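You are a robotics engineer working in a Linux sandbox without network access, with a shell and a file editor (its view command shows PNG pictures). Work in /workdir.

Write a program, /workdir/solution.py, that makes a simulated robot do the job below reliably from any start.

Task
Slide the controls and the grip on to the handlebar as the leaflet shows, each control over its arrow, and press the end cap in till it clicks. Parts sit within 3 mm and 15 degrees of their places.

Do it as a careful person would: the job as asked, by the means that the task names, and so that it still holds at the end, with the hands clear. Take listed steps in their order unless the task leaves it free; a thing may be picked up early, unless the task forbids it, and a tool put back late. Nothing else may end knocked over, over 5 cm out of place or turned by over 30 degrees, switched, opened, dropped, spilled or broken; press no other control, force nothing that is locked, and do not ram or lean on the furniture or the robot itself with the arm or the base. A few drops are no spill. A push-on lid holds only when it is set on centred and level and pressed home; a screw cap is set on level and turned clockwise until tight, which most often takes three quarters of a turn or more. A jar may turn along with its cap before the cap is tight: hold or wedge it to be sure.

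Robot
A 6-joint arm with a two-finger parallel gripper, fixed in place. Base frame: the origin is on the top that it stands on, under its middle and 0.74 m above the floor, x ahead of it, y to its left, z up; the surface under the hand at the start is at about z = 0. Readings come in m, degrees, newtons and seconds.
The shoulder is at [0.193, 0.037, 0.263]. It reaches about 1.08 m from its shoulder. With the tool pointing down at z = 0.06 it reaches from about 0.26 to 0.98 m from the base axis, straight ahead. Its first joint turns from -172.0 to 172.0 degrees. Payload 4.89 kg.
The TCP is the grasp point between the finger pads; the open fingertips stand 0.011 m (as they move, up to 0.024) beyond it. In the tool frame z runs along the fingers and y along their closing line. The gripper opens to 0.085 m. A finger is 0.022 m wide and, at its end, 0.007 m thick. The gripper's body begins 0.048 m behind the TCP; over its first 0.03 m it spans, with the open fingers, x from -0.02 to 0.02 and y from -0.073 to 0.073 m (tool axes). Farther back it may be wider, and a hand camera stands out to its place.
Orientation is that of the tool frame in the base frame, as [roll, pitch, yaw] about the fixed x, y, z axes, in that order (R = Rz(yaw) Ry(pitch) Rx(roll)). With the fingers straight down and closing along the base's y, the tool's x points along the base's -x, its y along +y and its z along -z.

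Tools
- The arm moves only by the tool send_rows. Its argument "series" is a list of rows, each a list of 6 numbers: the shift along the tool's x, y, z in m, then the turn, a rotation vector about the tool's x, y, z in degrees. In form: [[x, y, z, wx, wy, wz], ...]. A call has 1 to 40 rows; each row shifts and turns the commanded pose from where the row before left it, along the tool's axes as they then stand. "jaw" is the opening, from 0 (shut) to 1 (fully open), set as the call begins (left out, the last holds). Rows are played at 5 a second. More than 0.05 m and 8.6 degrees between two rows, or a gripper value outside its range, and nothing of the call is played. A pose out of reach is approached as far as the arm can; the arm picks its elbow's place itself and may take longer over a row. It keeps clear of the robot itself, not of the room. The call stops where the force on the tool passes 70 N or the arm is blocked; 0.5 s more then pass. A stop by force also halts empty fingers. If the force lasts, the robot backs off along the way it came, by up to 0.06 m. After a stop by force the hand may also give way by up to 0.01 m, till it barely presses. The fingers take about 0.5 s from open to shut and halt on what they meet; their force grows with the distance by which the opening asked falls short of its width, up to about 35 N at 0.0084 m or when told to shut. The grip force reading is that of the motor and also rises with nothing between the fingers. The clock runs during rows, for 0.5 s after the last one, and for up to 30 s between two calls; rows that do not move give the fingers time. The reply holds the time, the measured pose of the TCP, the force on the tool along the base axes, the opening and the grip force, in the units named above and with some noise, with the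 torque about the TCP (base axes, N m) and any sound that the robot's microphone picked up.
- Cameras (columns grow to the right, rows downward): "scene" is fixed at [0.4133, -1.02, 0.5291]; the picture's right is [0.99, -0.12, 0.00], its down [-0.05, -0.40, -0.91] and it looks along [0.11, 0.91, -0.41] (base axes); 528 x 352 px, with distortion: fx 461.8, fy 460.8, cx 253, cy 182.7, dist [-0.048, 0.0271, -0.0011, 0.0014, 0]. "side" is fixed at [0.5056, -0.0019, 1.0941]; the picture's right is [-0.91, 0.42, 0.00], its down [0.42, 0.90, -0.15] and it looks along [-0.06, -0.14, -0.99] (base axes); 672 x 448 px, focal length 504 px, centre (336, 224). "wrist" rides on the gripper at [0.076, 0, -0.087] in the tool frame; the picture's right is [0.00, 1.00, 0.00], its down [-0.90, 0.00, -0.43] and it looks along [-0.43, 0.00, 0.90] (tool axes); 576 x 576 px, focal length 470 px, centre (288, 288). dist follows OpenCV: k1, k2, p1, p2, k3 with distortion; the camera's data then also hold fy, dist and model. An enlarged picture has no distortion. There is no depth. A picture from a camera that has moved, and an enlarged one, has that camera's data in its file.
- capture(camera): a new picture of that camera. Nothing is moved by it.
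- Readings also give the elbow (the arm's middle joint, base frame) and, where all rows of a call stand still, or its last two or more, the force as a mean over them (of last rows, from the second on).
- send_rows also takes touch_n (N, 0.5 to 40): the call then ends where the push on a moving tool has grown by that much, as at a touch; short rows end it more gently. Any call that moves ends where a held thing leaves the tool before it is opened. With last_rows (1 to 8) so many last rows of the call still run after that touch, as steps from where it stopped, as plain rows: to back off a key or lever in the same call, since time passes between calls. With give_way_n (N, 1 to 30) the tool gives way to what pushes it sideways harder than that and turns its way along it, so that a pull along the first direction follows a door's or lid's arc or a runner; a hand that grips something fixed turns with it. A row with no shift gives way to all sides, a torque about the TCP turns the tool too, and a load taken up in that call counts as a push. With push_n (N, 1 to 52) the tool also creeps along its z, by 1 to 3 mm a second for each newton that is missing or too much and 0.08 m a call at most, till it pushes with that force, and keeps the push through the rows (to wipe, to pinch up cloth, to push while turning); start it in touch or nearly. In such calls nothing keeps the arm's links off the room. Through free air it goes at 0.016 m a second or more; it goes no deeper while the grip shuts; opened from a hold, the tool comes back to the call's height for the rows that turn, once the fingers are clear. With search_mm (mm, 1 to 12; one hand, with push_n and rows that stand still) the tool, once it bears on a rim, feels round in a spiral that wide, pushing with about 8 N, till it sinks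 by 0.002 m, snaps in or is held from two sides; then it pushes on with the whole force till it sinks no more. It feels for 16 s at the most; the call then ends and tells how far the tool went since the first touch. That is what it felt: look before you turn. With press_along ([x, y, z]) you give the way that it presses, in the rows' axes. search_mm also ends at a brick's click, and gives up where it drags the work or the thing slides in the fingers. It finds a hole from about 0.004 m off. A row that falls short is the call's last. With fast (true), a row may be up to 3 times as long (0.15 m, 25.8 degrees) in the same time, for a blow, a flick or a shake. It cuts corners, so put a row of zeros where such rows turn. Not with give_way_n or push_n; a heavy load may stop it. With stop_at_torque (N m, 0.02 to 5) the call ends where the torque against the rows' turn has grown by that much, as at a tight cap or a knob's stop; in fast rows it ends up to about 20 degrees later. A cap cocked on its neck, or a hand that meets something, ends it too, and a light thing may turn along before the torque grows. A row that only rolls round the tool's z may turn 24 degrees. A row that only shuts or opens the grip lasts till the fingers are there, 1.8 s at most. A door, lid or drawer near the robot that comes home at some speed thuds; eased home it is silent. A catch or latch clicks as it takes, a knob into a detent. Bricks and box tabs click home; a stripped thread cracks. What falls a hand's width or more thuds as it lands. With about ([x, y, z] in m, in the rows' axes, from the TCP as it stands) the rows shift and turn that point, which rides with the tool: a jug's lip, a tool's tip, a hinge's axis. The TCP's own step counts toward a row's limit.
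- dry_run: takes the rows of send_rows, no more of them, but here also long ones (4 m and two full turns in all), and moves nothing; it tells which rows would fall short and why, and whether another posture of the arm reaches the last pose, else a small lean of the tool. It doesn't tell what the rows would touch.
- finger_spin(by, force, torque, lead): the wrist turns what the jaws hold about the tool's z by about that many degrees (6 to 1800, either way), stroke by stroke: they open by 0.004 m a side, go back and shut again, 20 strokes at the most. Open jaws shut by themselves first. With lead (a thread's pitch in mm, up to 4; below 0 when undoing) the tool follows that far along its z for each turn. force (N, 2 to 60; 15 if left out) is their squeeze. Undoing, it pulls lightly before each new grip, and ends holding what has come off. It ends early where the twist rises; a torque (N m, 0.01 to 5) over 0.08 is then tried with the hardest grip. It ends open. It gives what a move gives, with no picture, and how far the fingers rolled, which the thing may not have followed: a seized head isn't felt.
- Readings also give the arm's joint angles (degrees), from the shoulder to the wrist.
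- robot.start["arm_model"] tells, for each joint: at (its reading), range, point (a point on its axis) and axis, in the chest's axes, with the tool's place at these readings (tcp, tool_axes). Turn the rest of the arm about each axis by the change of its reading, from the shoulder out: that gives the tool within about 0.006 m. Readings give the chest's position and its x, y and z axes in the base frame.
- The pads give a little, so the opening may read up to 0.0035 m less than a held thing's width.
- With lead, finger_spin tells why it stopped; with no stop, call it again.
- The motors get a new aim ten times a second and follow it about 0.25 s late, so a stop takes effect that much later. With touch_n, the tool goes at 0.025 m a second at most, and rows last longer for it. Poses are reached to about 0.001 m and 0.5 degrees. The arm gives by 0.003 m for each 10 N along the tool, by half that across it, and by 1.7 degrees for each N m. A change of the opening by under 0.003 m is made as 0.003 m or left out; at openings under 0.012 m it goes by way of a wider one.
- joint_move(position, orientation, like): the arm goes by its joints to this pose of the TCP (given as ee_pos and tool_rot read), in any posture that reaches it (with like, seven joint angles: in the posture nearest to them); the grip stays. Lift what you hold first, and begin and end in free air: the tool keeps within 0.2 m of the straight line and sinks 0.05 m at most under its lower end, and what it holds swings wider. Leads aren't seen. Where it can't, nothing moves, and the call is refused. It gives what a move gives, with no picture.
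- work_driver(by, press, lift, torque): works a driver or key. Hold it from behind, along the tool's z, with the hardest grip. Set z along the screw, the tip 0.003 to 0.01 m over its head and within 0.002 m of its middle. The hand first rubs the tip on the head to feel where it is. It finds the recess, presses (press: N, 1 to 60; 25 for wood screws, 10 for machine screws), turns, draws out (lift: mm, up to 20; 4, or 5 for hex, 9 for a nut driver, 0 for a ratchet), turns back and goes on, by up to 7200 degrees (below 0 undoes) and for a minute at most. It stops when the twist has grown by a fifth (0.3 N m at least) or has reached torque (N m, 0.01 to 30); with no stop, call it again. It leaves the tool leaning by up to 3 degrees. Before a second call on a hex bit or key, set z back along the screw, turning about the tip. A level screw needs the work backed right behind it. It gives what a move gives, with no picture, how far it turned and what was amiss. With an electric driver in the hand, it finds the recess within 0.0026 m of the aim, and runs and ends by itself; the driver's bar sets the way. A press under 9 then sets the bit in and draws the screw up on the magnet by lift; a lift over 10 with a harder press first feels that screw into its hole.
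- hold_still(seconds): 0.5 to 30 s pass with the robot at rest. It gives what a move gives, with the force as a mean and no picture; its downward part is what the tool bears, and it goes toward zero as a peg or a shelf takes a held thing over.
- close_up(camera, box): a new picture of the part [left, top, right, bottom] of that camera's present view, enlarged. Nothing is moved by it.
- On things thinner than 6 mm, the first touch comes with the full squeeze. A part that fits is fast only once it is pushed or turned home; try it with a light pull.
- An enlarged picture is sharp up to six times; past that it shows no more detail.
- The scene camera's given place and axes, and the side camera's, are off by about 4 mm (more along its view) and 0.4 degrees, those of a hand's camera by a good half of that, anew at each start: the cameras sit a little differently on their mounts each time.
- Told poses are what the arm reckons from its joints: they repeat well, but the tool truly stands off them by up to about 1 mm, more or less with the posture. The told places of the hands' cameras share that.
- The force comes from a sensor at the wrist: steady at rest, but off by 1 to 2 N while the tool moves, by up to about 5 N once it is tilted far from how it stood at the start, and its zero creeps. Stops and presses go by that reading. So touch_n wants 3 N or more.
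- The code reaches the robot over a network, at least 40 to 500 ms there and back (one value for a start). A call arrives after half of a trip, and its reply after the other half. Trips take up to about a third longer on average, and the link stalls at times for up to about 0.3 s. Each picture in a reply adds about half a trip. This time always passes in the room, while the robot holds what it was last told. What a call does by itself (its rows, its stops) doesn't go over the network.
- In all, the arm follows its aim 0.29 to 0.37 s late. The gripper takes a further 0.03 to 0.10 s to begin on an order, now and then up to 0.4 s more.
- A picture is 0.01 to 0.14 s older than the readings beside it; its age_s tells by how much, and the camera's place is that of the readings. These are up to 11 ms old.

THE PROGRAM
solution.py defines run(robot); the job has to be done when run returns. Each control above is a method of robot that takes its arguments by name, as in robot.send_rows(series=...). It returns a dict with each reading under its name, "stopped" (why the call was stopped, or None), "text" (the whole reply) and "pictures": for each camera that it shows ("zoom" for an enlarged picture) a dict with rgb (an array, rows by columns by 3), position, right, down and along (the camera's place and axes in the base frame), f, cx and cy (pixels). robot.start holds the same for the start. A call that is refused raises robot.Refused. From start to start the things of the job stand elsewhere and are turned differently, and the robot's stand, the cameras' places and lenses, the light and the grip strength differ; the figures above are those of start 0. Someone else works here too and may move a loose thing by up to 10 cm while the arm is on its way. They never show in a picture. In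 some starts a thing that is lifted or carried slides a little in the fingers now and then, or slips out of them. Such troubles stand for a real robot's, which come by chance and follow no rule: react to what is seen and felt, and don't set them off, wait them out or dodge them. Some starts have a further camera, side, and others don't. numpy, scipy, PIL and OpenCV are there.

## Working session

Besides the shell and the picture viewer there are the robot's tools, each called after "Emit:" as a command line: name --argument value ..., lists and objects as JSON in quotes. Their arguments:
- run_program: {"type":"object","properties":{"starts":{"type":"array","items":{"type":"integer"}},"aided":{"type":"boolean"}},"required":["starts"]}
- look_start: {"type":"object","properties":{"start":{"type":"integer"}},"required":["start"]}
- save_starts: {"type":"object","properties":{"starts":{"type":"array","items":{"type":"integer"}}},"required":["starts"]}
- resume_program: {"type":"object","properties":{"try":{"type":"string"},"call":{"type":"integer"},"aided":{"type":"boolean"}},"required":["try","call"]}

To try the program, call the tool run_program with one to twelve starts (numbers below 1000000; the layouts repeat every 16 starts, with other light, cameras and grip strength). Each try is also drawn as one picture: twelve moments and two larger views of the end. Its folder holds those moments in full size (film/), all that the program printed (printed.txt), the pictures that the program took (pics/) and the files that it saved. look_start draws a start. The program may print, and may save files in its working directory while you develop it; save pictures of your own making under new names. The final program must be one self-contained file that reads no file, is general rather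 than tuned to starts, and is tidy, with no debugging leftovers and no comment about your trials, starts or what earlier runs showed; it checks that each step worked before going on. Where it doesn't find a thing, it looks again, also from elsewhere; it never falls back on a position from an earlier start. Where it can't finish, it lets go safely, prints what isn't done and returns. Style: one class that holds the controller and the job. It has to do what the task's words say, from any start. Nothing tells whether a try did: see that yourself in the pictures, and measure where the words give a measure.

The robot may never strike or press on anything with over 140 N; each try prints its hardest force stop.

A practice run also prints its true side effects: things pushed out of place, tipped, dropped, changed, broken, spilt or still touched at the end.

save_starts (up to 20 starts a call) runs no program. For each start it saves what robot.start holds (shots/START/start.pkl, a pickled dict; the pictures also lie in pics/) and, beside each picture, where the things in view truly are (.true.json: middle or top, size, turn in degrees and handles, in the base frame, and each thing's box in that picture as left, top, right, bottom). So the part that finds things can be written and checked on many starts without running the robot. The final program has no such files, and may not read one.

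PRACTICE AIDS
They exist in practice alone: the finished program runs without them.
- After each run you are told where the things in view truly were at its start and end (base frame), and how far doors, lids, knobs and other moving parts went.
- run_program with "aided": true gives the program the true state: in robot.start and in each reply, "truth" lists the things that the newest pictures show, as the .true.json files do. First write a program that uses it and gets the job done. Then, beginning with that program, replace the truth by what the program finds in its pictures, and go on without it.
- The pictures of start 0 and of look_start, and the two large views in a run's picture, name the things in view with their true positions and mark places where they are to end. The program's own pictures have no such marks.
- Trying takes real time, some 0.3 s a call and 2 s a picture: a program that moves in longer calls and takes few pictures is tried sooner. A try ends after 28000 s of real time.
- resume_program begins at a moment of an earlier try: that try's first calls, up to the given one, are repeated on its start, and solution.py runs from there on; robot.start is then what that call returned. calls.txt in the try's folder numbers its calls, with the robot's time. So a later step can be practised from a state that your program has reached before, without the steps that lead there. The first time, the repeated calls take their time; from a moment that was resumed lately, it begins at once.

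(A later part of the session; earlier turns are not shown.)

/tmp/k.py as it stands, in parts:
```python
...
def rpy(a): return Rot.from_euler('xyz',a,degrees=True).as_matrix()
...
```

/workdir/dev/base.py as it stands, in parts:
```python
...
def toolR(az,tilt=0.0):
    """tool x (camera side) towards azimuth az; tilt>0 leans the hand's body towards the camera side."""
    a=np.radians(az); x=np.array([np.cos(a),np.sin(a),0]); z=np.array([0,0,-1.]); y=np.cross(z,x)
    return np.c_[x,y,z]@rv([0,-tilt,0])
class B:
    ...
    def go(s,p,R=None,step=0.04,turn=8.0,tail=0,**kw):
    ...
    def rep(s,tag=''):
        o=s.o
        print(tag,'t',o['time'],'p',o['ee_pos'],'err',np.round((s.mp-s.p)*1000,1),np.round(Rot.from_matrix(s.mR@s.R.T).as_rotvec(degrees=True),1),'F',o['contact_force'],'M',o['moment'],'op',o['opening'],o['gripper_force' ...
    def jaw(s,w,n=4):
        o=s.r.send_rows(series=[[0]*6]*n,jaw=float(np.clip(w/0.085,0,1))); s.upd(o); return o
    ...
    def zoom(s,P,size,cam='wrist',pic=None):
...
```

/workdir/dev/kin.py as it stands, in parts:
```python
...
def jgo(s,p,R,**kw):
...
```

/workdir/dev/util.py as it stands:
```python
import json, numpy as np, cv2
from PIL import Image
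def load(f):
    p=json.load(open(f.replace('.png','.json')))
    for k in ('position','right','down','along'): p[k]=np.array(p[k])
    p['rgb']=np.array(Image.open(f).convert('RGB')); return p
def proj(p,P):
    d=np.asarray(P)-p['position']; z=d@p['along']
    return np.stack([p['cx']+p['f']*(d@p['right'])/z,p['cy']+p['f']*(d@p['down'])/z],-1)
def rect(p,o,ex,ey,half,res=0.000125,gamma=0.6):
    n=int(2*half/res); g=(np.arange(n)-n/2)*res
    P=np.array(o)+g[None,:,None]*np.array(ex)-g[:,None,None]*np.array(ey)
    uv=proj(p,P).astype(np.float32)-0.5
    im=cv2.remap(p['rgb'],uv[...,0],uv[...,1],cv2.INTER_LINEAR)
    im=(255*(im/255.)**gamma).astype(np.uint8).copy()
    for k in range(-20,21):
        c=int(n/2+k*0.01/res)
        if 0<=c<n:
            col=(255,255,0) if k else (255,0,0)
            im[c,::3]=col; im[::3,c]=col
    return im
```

View /workdir/pics/a.png

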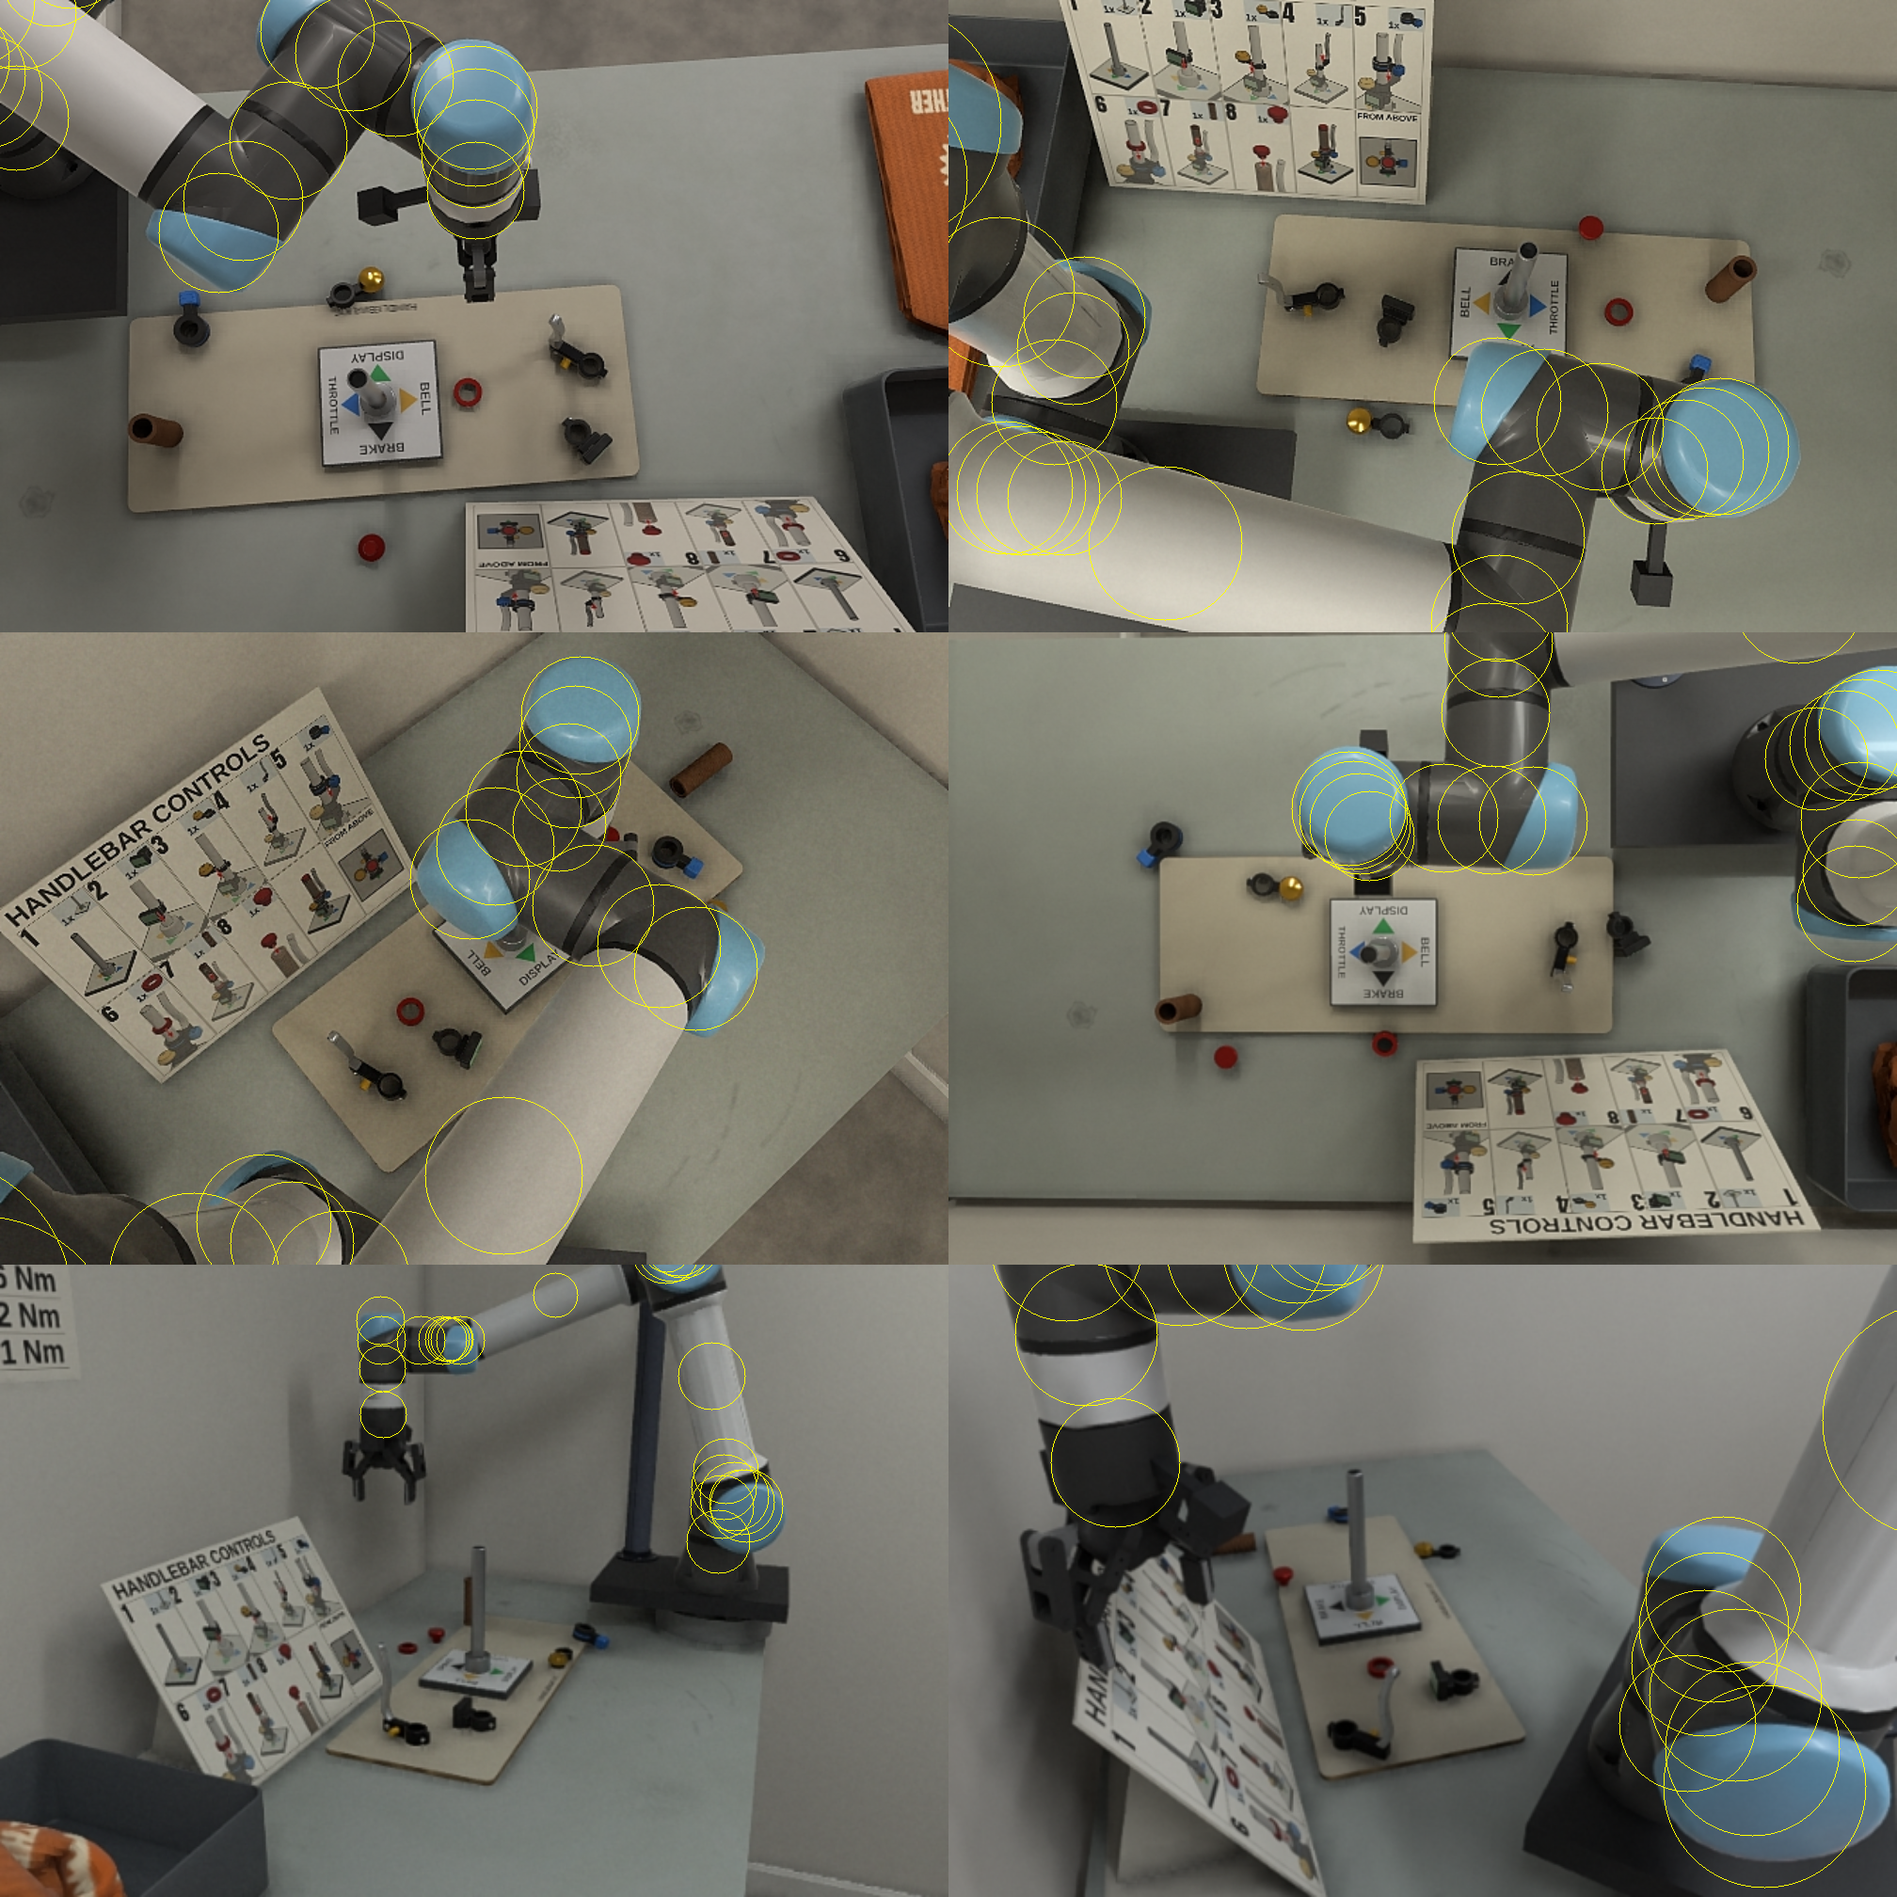

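View /workdir/runs/005_start7/film.png

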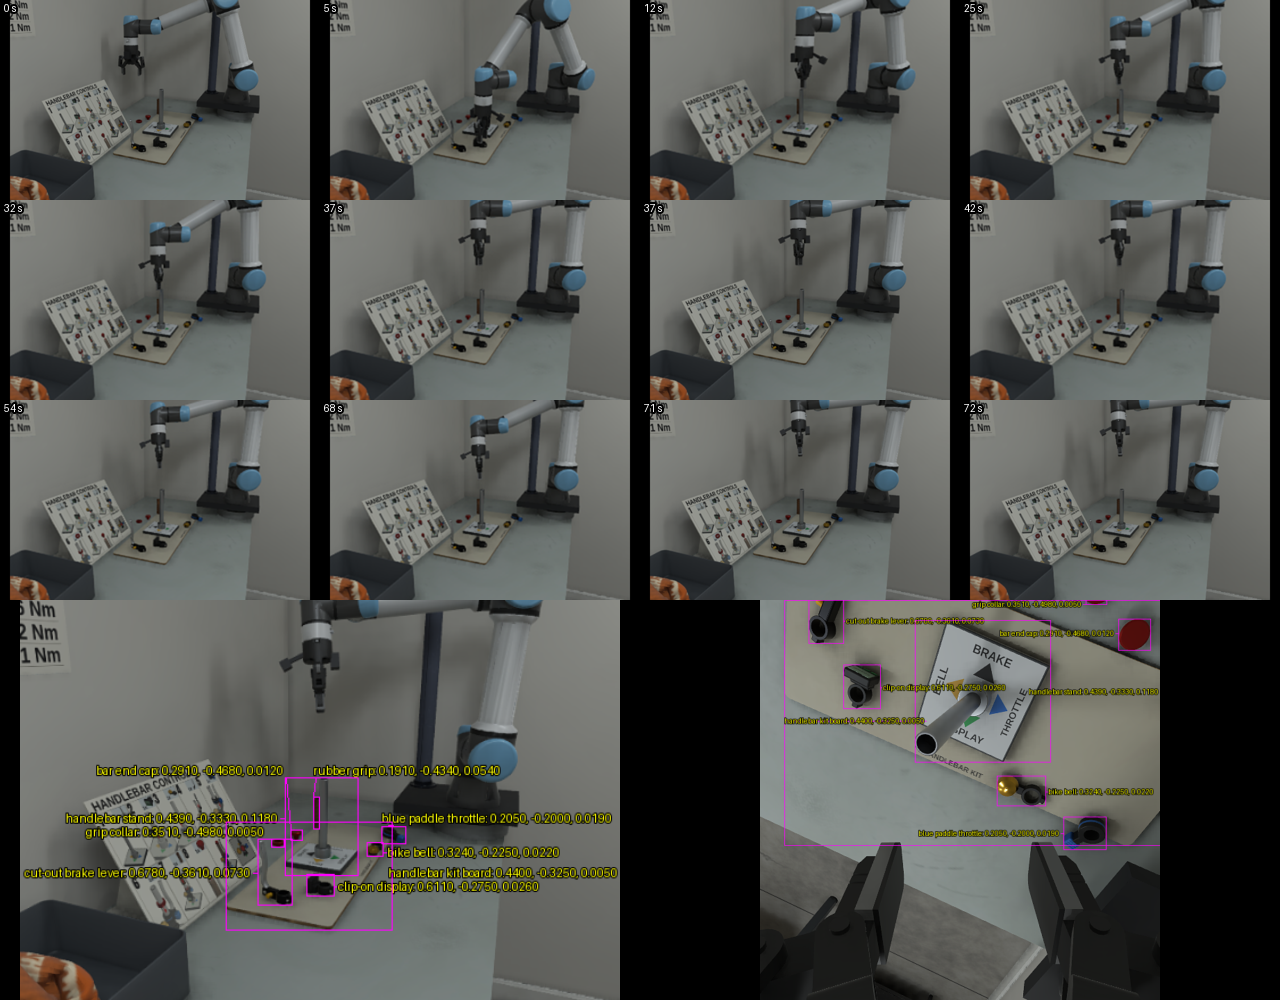

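```bash
cd /workdir && cat > dev/t3.py <<'EOF'
import sys; sys.path.insert(0,'dev')
from util import *
d='runs/003_start6/pics/'
# rectify on vertical planes through the ring axis to read heights
ims=[]
for fs,c,yaw,off,z0 in ((('005','008'),[0.494,-0.058],34,0.0075,0.009),(('014','016'),[0.393,0.013],38,0.0245,0.009),(('022','025'),[0.576,-0.288],177,0.018,0.009),(('031','033'),[0.772,-0.349],4,0.0157,0.009),(('056','059'),[0.804,-0.129],0,0,0),(('048','050'),[0.708,-0.262],0,0,0.009)):
    for f in fs:
        p=load(d+f+'_zoom.png'); im=(255*(p['rgb']/255.)**0.5).astype(np.uint8); ims.append(im)
Image.fromarray(np.vstack([np.hstack(ims[j:j+3]) for j in (0,3,6)])).save('pics/a.png')
EOF
python3 dev/t3.py
cat > dev/e4.py <<'EOF'
def run(robot):
    b=B(robot); T=dict(b.truth); out=[]
    S=np.array(T['handlebar stand']['centre']); sy=T['handlebar stand']['yaw']
    cam=robot.start['pictures']['scene']['position']
    for name,off,dz in (('clip-on display',0.0075,0.035),('bike bell',0.018,0.03),('blue paddle throttle',0.0157,0.038),('bar end cap',0,0.042),('cut-out brake lever',-0.038,0.135)):
        t=T[name]; a=np.radians(t['yaw']); c=np.array(t['centre'])+off*np.array([-np.sin(a),np.cos(a),0]); c[2]=t['foot_top_z'][0]
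        az=t['yaw']-90
        if np.cos(np.radians(az)-np.arctan2(c[1],c[0]))>0: az+=180
        b.jgo([c[0],c[1],0.28],toolR(az),jaw=0.6); b.go([c[0],c[1],c[2]+dz+0.03]); b.go([c[0],c[1],c[2]+dz],step=0.01); b.rep(name)
        b.jaw(0); b.rep('shut'); b.go([c[0],c[1],0.30])
        P=np.array([0.72,-0.2,0.40]); 
        v=np.degrees(np.arctan2(cam[1]-P[1],cam[0]-P[0]))
        for az2 in (v+90,v+180):
            b.jgo(P,toolR(az2)); b.rep(); 
            p=b.zoom(P+[0,0,-0.025 if 'lever' not in name else -0.07],0.11 if 'lever' not in name else 0.16,'scene'); out.append((name,p,b.mp,b.mR))
        b.jgo([c[0],c[1],0.30],toolR(az)); b.go([c[0],c[1],c[2]+dz+0.03]); b.go([c[0],c[1],c[2]+dz+0.001],step=0.01); b.jaw(0.051); b.go([c[0],c[1],0.30])
    out.append(('stand',b.zoom([S[0],S[1],0.04],0.16,'scene'),S,None))
    out.append(('stand',b.zoom([S[0],S[1],0.22],0.1,'scene'),S,None))
    pickle.dump(out,open('out.pkl','wb'))
EOF
cat dev/base.py dev/kin.py dev/e4.py > solution.py
```

```text
(no output)
```

Emit:
run_program --starts '[2]' --aided true

```text
start 2: the program ran to its end; ended at 135 s after 72 calls; force stops 0; side effects: none; picture: runs/007_start2/film.png
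truly, at the start (base frame, m): clip-on display middle [0.752, -0.385, 0.026], turned 73.0 degrees; bike bell middle [0.55, -0.198, 0.022], turned 27.0 degrees; cut-out brake lever middle [0.672, -0.336, 0.073], turned 168.0 degrees; blue paddle throttle middle [0.196, -0.275, 0.02], turned -165.0 degrees; grip collar middle [0.444, -0.514, 0.005], turned 94.0 degrees; rubber grip middle [0.136, -0.472, 0.045], turned -112.0 degrees; bar end cap middle [0.384, -0.468, 0.012], turned -13.0 degrees; handlebar stand middle [0.44, -0.335, 0.118], turned 180.0 degrees; handlebar kit board middle [0.44, -0.325, 0.004], turned 180.0 degrees
truly, at the end (base frame, m): clip-on display middle [0.755, -0.386, 0.028], turned 73.0 degrees; bike bell middle [0.549, -0.198, 0.022], turned 26.0 degrees; cut-out brake lever middle [0.673, -0.324, 0.073], turned 167.0 degrees; blue paddle throttle middle [0.195, -0.275, 0.02], turned -165.0 degrees; grip collar middle [0.444, -0.514, 0.005], turned 94.0 degrees; rubber grip middle [0.136, -0.472, 0.045], turned -112.0 degrees; bar end cap middle [0.384, -0.467, 0.012], turned -4.0 degrees; handlebar leaflet middle [0.71, -0.575, 0.133], turned 180.0 degrees; handlebar stand middle [0.44, -0.335, 0.118], turned 180.0 degrees; handlebar kit board middle [0.44, -0.325, 0.004], turned 180.0 degrees
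r [0.3 0.2 0.4] [ 0.  -0.2 -0.2] F [-0.6, 0.1, -0.4] M [-0.02, -0.08, 0.0] op 0.0307 25.9 q [-28.1, 25.7, 0.0, 64.9, 90.7, 89.9, 54.2] 
 t 42.0 p [0.7201, -0.1999, 0.4005] err [0.1 0.1 0.5] [-0.1  0.1  0. ] F [-0.1, 0.0, -0.2] M [-0.01, -0.01, -0.01] op 0.0307 26.0 q [-28.0, 25.8, 0.0, 64.7, 90.4, 90.1, -35.9] 
blue paddle throttle t 58.8 p [0.201, -0.2914, 0.047] err [ 0.9 -1.2  0. ] [-0.   0.  -0.1] F [0.3, 0.3, 0.3] M [-0.04, 0.05, 0.02] op 0.0515 0.0 q [-88.6, 15.5, 0.0, 152.6, 168.1, 90.0, -13.5] 
shut t 60.5 p [0.2004, -0.2911, 0.0469] err [ 0.3 -0.9 -0.1] [-0.   0.   0.1] F [0.0, 0.0, 0.8] M [0.01, 0.0, -0.01] op 0.0387 25.3 q [-88.8, 15.5, 0.0, 152.7, 168.1, 90.0, -13.9] 
 t 67.2 p [0.7192, -0.1997, 0.4007] err [-0.8  0.3  0.7] [ 0.1 -0.1  0.3] F [-0.4, -0.3, -0.6] M [0.05, -0.06, 0.0] op 0.0387 25.6 q [-28.1, 25.6, 0.0, 65.0, 90.6, 89.9, 53.7] 
 t 70.5 p [0.7199, -0.2006, 0.3996] err [-0.1 -0.6 -0.4] [-0.2  0.3 -0.3] F [0.1, 0.5, -0.5] M [-0.07, 0.03, 0.01] op 0.0387 26.2 q [-28.0, 25.8, 0.0, 64.7, 90.4, 90.3, -35.6] 
bar end cap t 88.1 p [0.3844, -0.4682, 0.0421] err [ 0.4 -0.2  0.1] [-0.2  0.1 -0. ] F [-0.7, -0.2, 0.0] M [0.02, -0.08, 0.02] op 0.0515 0.1 q [-68.8, 34.5, 0.0, 112.6, 147.2, 90.2, 34.2] 
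shut t 89.8 p [0.3843, -0.4682, 0.0417] err [ 0.3 -0.2 -0.3] [-0.1 -0.1  0. ] F [-0.3, 0.1, -0.1] M [-0.03, -0.02, 0.01] op 0.032 26.0 q [-68.9, 34.5, 0.0, 112.7, 147.3, 89.9, 34.1] 
 t 95.2 p [0.7191, -0.1996, 0.4002] err [-0.9  0.4  0.2] [-0.   0.1 -0.1] F [0.0, 0.6, 0.2] M [-0.1, 0.01, 0.0] op 0.032 25.4 q [-28.1, 25.6, 0.0, 64.9, 90.5, 90.0, 54.1] 
 t 98.5 p [0.7199, -0.2001, 0.4002] err [-0.1 -0.1  0.2] [ 0.   0.  -0.1] F [-0.3, -0.2, -0.3] M [0.02, -0.04, 0.0] op 0.032 25.7 q [-28.1, 25.7, 0.0, 64.8, 90.5, 90.0, -35.9] 
cut-out brake lever t 115.0 p [0.6797, -0.2991, 0.1442] err [-0.2 -0.3  0.2] [ 0.1  0.1 -0.2] F [-0.2, 0.1, 0.6] M [-0.02, -0.03, 0.01] op 0.0515 0.1 q [-37.0, 36.2, 0.0, 87.9, 123.9, 90.0, 65.2] 
shut t 117.4 p [0.6798, -0.2992, 0.1435] err [-0.1 -0.4 -0.5] [-0.2 -0.1  0.2] F [-0.1, 0.0, 0.8] M [-0.02, -0.06, 0.03] op 0.0104 25.8 q [-36.9, 36.1, 0.0, 88.2, 124.5, 90.2, 64.9] 
 t 120.7 p [0.7203, -0.2004, 0.3997] err [ 0.3 -0.4 -0.3] [-0.2 -0.2 -0.4] F [-0.5, -0.3, -0.9] M [0.05, -0.07, 0.0] op 0.0104 25.9 q [-28.1, 25.6, 0.0, 65.1, 91.0, 90.1, 54.5] 
 t 124.0 p [0.7201, -0.2005, 0.3998] err [ 0.1 -0.5 -0.2] [-0.   0.1  0. ] F [0.4, 0.1, -0.6] M [-0.02, 0.1, -0.02] op 0.0104 25.7 q [-28.1, 25.8, 0.0, 64.7, 90.5, 90.1, -36.0]
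```

```bash
cd /workdir; grep -E "shut|STOP" runs/007_start2/printed.txt | cut -c1-200; cat > dev/t4.py <<'EOF'
import sys,pickle; sys.path.insert(0,'dev')
from util import *
out=pickle.load(open('runs/007_start2/out.pkl','rb'))
ims=[]
for name,p,mp,mR in out:
    d=mp-p['position']; d[2]=0; d/=np.linalg.norm(d); ex=np.cross(d,[0,0,1])
    if name=='stand': ims.append(rect(p,[mp[0],mp[1],0.04 if len(ims)==10 else 0.22],ex,[0,0,1],0.06,res=0.00025,gamma=0.5))
    elif 'lever' in name: ims.append(rect(p,mp+[0,0,-0.07],ex,[0,0,1],0.08,res=0.08/240,gamma=0.5))
    else: ims.append(rect(p,mp+[0,0,-0.02],ex,[0,0,1],0.06,res=0.00025,gamma=0.5))
Image.fromarray(np.vstack([np.hstack(ims[j:j+4]) for j in (0,4,8)])).save('pics/a.png')
EOF
python3 dev/t4.py
```

```text
shut t 9.2 p [0.7449, -0.3827, 0.0349] err [ 0.1  0.1 -0.1] [0.2 0.  0.2] F [0.0, 0.6, 1.1] M [-0.05, 0.02, 0.01] op 0.0325 25.9 q [-39.1, 55.9, 0.0, 68.9, 124.6, 89.9, -22.3] 
shut t 34.4 p [0.5422, -0.1822, 0.0389] err [ 0.4 -0.2 -0.1] [ 0. -0.  0.] F [0.0, 0.2, 0.7] M [-0.03, 0.01, 0.01] op 0.0307 25.8 q [-35.7, 30.6, 0.0, 121.9, 152.5, 90.0, 27.3] 
shut t 60.5 p [0.2004, -0.2911, 0.0469] err [ 0.3 -0.9 -0.1] [-0.   0.   0.1] F [0.0, 0.0, 0.8] M [0.01, 0.0, -0.01] op 0.0387 25.3 q [-88.8, 15.5, 0.0, 152.7, 168.1, 90.0, -13.9] 
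shut t 89.8 p [0.3843, -0.4682, 0.0417] err [ 0.3 -0.2 -0.3] [-0.1 -0.1  0. ] F [-0.3, 0.1, -0.1] M [-0.03, -0.02, 0.01] op 0.032 26.0 q [-68.9, 34.5, 0.0, 112.7, 147.3, 89.9, 34.1] 
shut t 117.4 p [0.6798, -0.2992, 0.1435] err [-0.1 -0.4 -0.5] [-0.2 -0.1  0.2] F [-0.1, 0.0, 0.8] M [-0.02, -0.06, 0.03] op 0.0104 25.8 q [-36.9, 36.1, 0.0, 88.2, 124.5, 90.2, 64.9] 
```

View /workdir/pics/a.png

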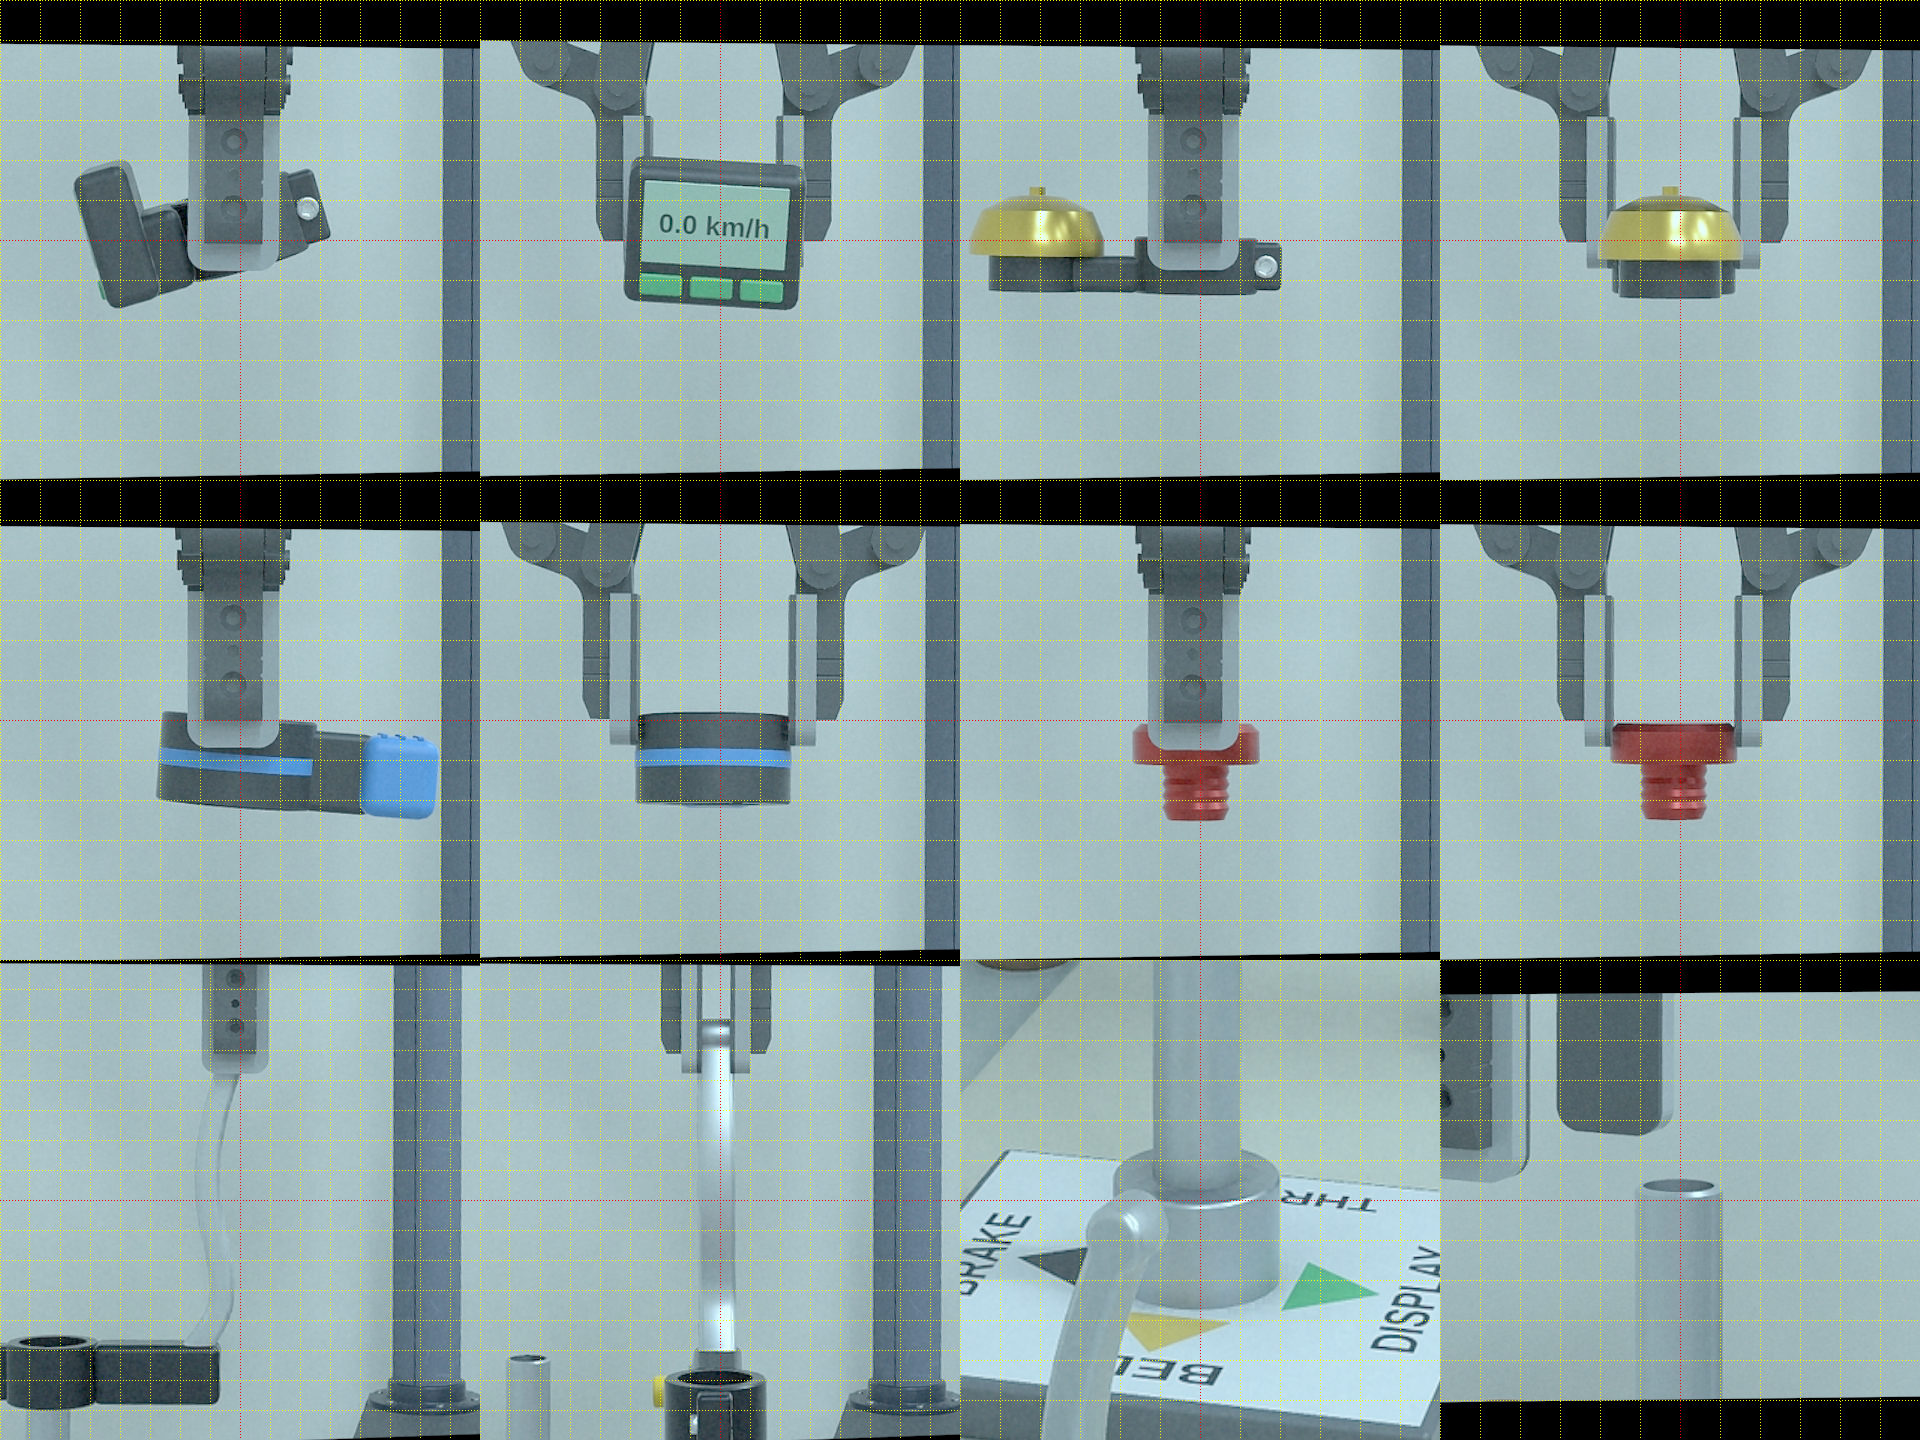

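```bash
cd /workdir && cat dev/base.py > /tmp/k.py; cat >> /tmp/k.py <<'EOF'
for i in range(16):
    s=pickle.load(open(f'shots/{i}/start.pkl','rb')); p=s['pictures']['wrist']; R=rpy(s['tool_rot'])
    im=p['rgb'].reshape(-1,3)
    print(i,np.round(R.T@(p['position']-s['ee_pos'])*1000,1),np.round(R.T@p['along'],4),np.round(R.T@p['right'],4),p['f'],np.median(im,0),np.percentile(im,98,axis=0))
EOF
python3 /tmp/k.py
```

```text
0 [ 77.2  -0.7 -87.2] [-0.4312 -0.0012  0.9023] [-1.5e-03  1.0e+00  6.0e-04] 470.2 [114. 110.  92.] [130. 127. 110.]
1 [ 76.7   1.5 -87.6] [-0.431   0.001   0.9023] [-0.0013  1.     -0.0018] 470.2 [137. 140. 130.] [162. 163. 160.]
2 [ 75.6  -1.1 -87.3] [-0.4311 -0.0014  0.9023] [0.0011 1.     0.0021] 470.2 [110. 107.  93.] [172. 167. 152.]
3 [ 76.4   1.6 -87.4] [-4.298e-01 -7.000e-04  9.030e-01] [7.e-04 1.e+00 1.e-03] 470.2 [117. 116. 101.] [145. 146. 131.]
4 [ 74.8   0.8 -87.1] [-0.4317 -0.0013  0.902 ] [-1.4e-03  1.0e+00  8.0e-04] 470.2 [ 97. 106. 101.] [133. 143. 144.]
5 [ 77.3   1.2 -87.5] [-4.313e-01 -4.000e-04  9.022e-01] [1.e-03 1.e+00 9.e-04] 470.2 [121. 117.  99.] [155. 151. 137.]
6 [ 77.5   0.2 -87.5] [-4.302e-01  5.000e-04  9.027e-01] [-2.e-04  1.e+00 -6.e-04] 470.2 [108. 108.  92.] [134. 134. 124.]
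7 [ 75.7   1.5 -87.2] [-4.302e-01 -8.000e-04  9.028e-01] [-5.e-04  1.e+00  8.e-04] 470.2 [109. 114. 110.] [160. 167. 169.]
8 [ 76.5  -1.2 -87.3] [-4.309e-01  6.000e-04  9.025e-01] [ 1.e-03  1.e+00 -1.e-04] 470.2 [82. 93. 96.] [136. 151. 154.]
9 [ 75.5  -1.7 -87.4] [-4.290e-01  1.000e-04  9.033e-01] [ 0.e+00  1.e+00 -1.e-04] 470.2 [129. 122. 106.] [177. 169. 154.]
10 [ 75.5   1.5 -87.4] [-4.316e-01  7.000e-04  9.020e-01] [-1.e-04  1.e+00 -1.e-03] 470.2 [132. 129. 113.] [183. 181. 164.]
11 [ 76.4   1.  -87.1] [-4.302e-01  3.000e-04  9.028e-01] [8.e-04 1.e+00 1.e-04] 470.2 [112. 111. 100.] [173. 172. 165.]
12 [ 74.2   0.7 -87.5] [-4.292e-01 -4.000e-04  9.032e-01] [1.e-04 1.e+00 6.e-04] 470.2 [115. 117. 103.] [141. 144. 141.]
13 [ 77.2   0.2 -87.4] [-0.4311  0.002   0.9023] [ 0.001   1.     -0.0016] 470.2 [ 99. 101.  96.] [126. 134. 131.]
14 [ 76.5  -1.4 -87.5] [-4.296e-01  5.000e-04  9.030e-01] [1.2e-03 1.0e+00 1.0e-04] 470.2 [130. 129. 118.] [196. 193. 181.]
15 [ 75.6  -1.6 -87.8] [-4.302e-01 -5.000e-04  9.027e-01] [1.e-04 1.e+00 7.e-04] 470.2 [122. 114.  98.] [183. 171. 150.]
```

Emit:
save_starts --starts '[16,17,18,19,20,21,22,23,24,25,26,27,28,29,30,31,32,33,34,35]'

```text
shots/16: start.pkl, pics/000_scene.true.json, pics/000_wrist.true.json, pics/000_side.true.json
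shots/17: start.pkl, pics/000_scene.true.json, pics/000_wrist.true.json, pics/000_side.true.json
shots/18: start.pkl, pics/000_scene.true.json, pics/000_wrist.true.json, pics/000_side.true.json
shots/19: start.pkl, pics/000_scene.true.json, pics/000_wrist.true.json, pics/000_side.true.json
shots/20: start.pkl, pics/000_scene.true.json, pics/000_wrist.true.json, pics/000_side.true.json
shots/21: start.pkl, pics/000_scene.true.json, pics/000_wrist.true.json, pics/000_side.true.json
shots/22: start.pkl, pics/000_scene.true.json, pics/000_wrist.true.json, pics/000_side.true.json
shots/23: start.pkl, pics/000_scene.true.json, pics/000_wrist.true.json, pics/000_side.true.json
shots/24: start.pkl, pics/000_scene.true.json, pics/000_wrist.true.json, pics/000_side.true.json
shots/25: start.pkl, pics/000_scene.true.json, pics/000_wrist.true.json, pics/000_side.true.json
shots/26: start.pkl, pics/000_scene.true.json, pics/000_wrist.true.json, pics/000_side.true.json
shots/27: start.pkl, pics/000_scene.true.json, pics/000_wrist.true.json, pics/000_side.true.json
shots/28: start.pkl, pics/000_scene.true.json, pics/000_wrist.true.json, pics/000_side.true.json
shots/29: start.pkl, pics/000_scene.true.json, pics/000_wrist.true.json, pics/000_side.true.json
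shots/30: start.pkl, pics/000_scene.true.json, pics/000_wrist.true.json, pics/000_side.true.json
shots/31: start.pkl, pics/000_scene.true.json, pics/000_wrist.true.json, pics/000_side.true.json
shots/32: start.pkl, pics/000_scene.true.json, pics/000_wrist.true.json, pics/000_side.true.json
shots/33: start.pkl, pics/000_scene.true.json, pics/000_wrist.true.json, pics/000_side.true.json
shots/34: start.pkl, pics/000_scene.true.json, pics/000_wrist.true.json, pics/000_side.true.json
shots/35: start.pkl, pics/000_scene.true.json, pics/000_wrist.true.json, pics/000_side.true.json
```

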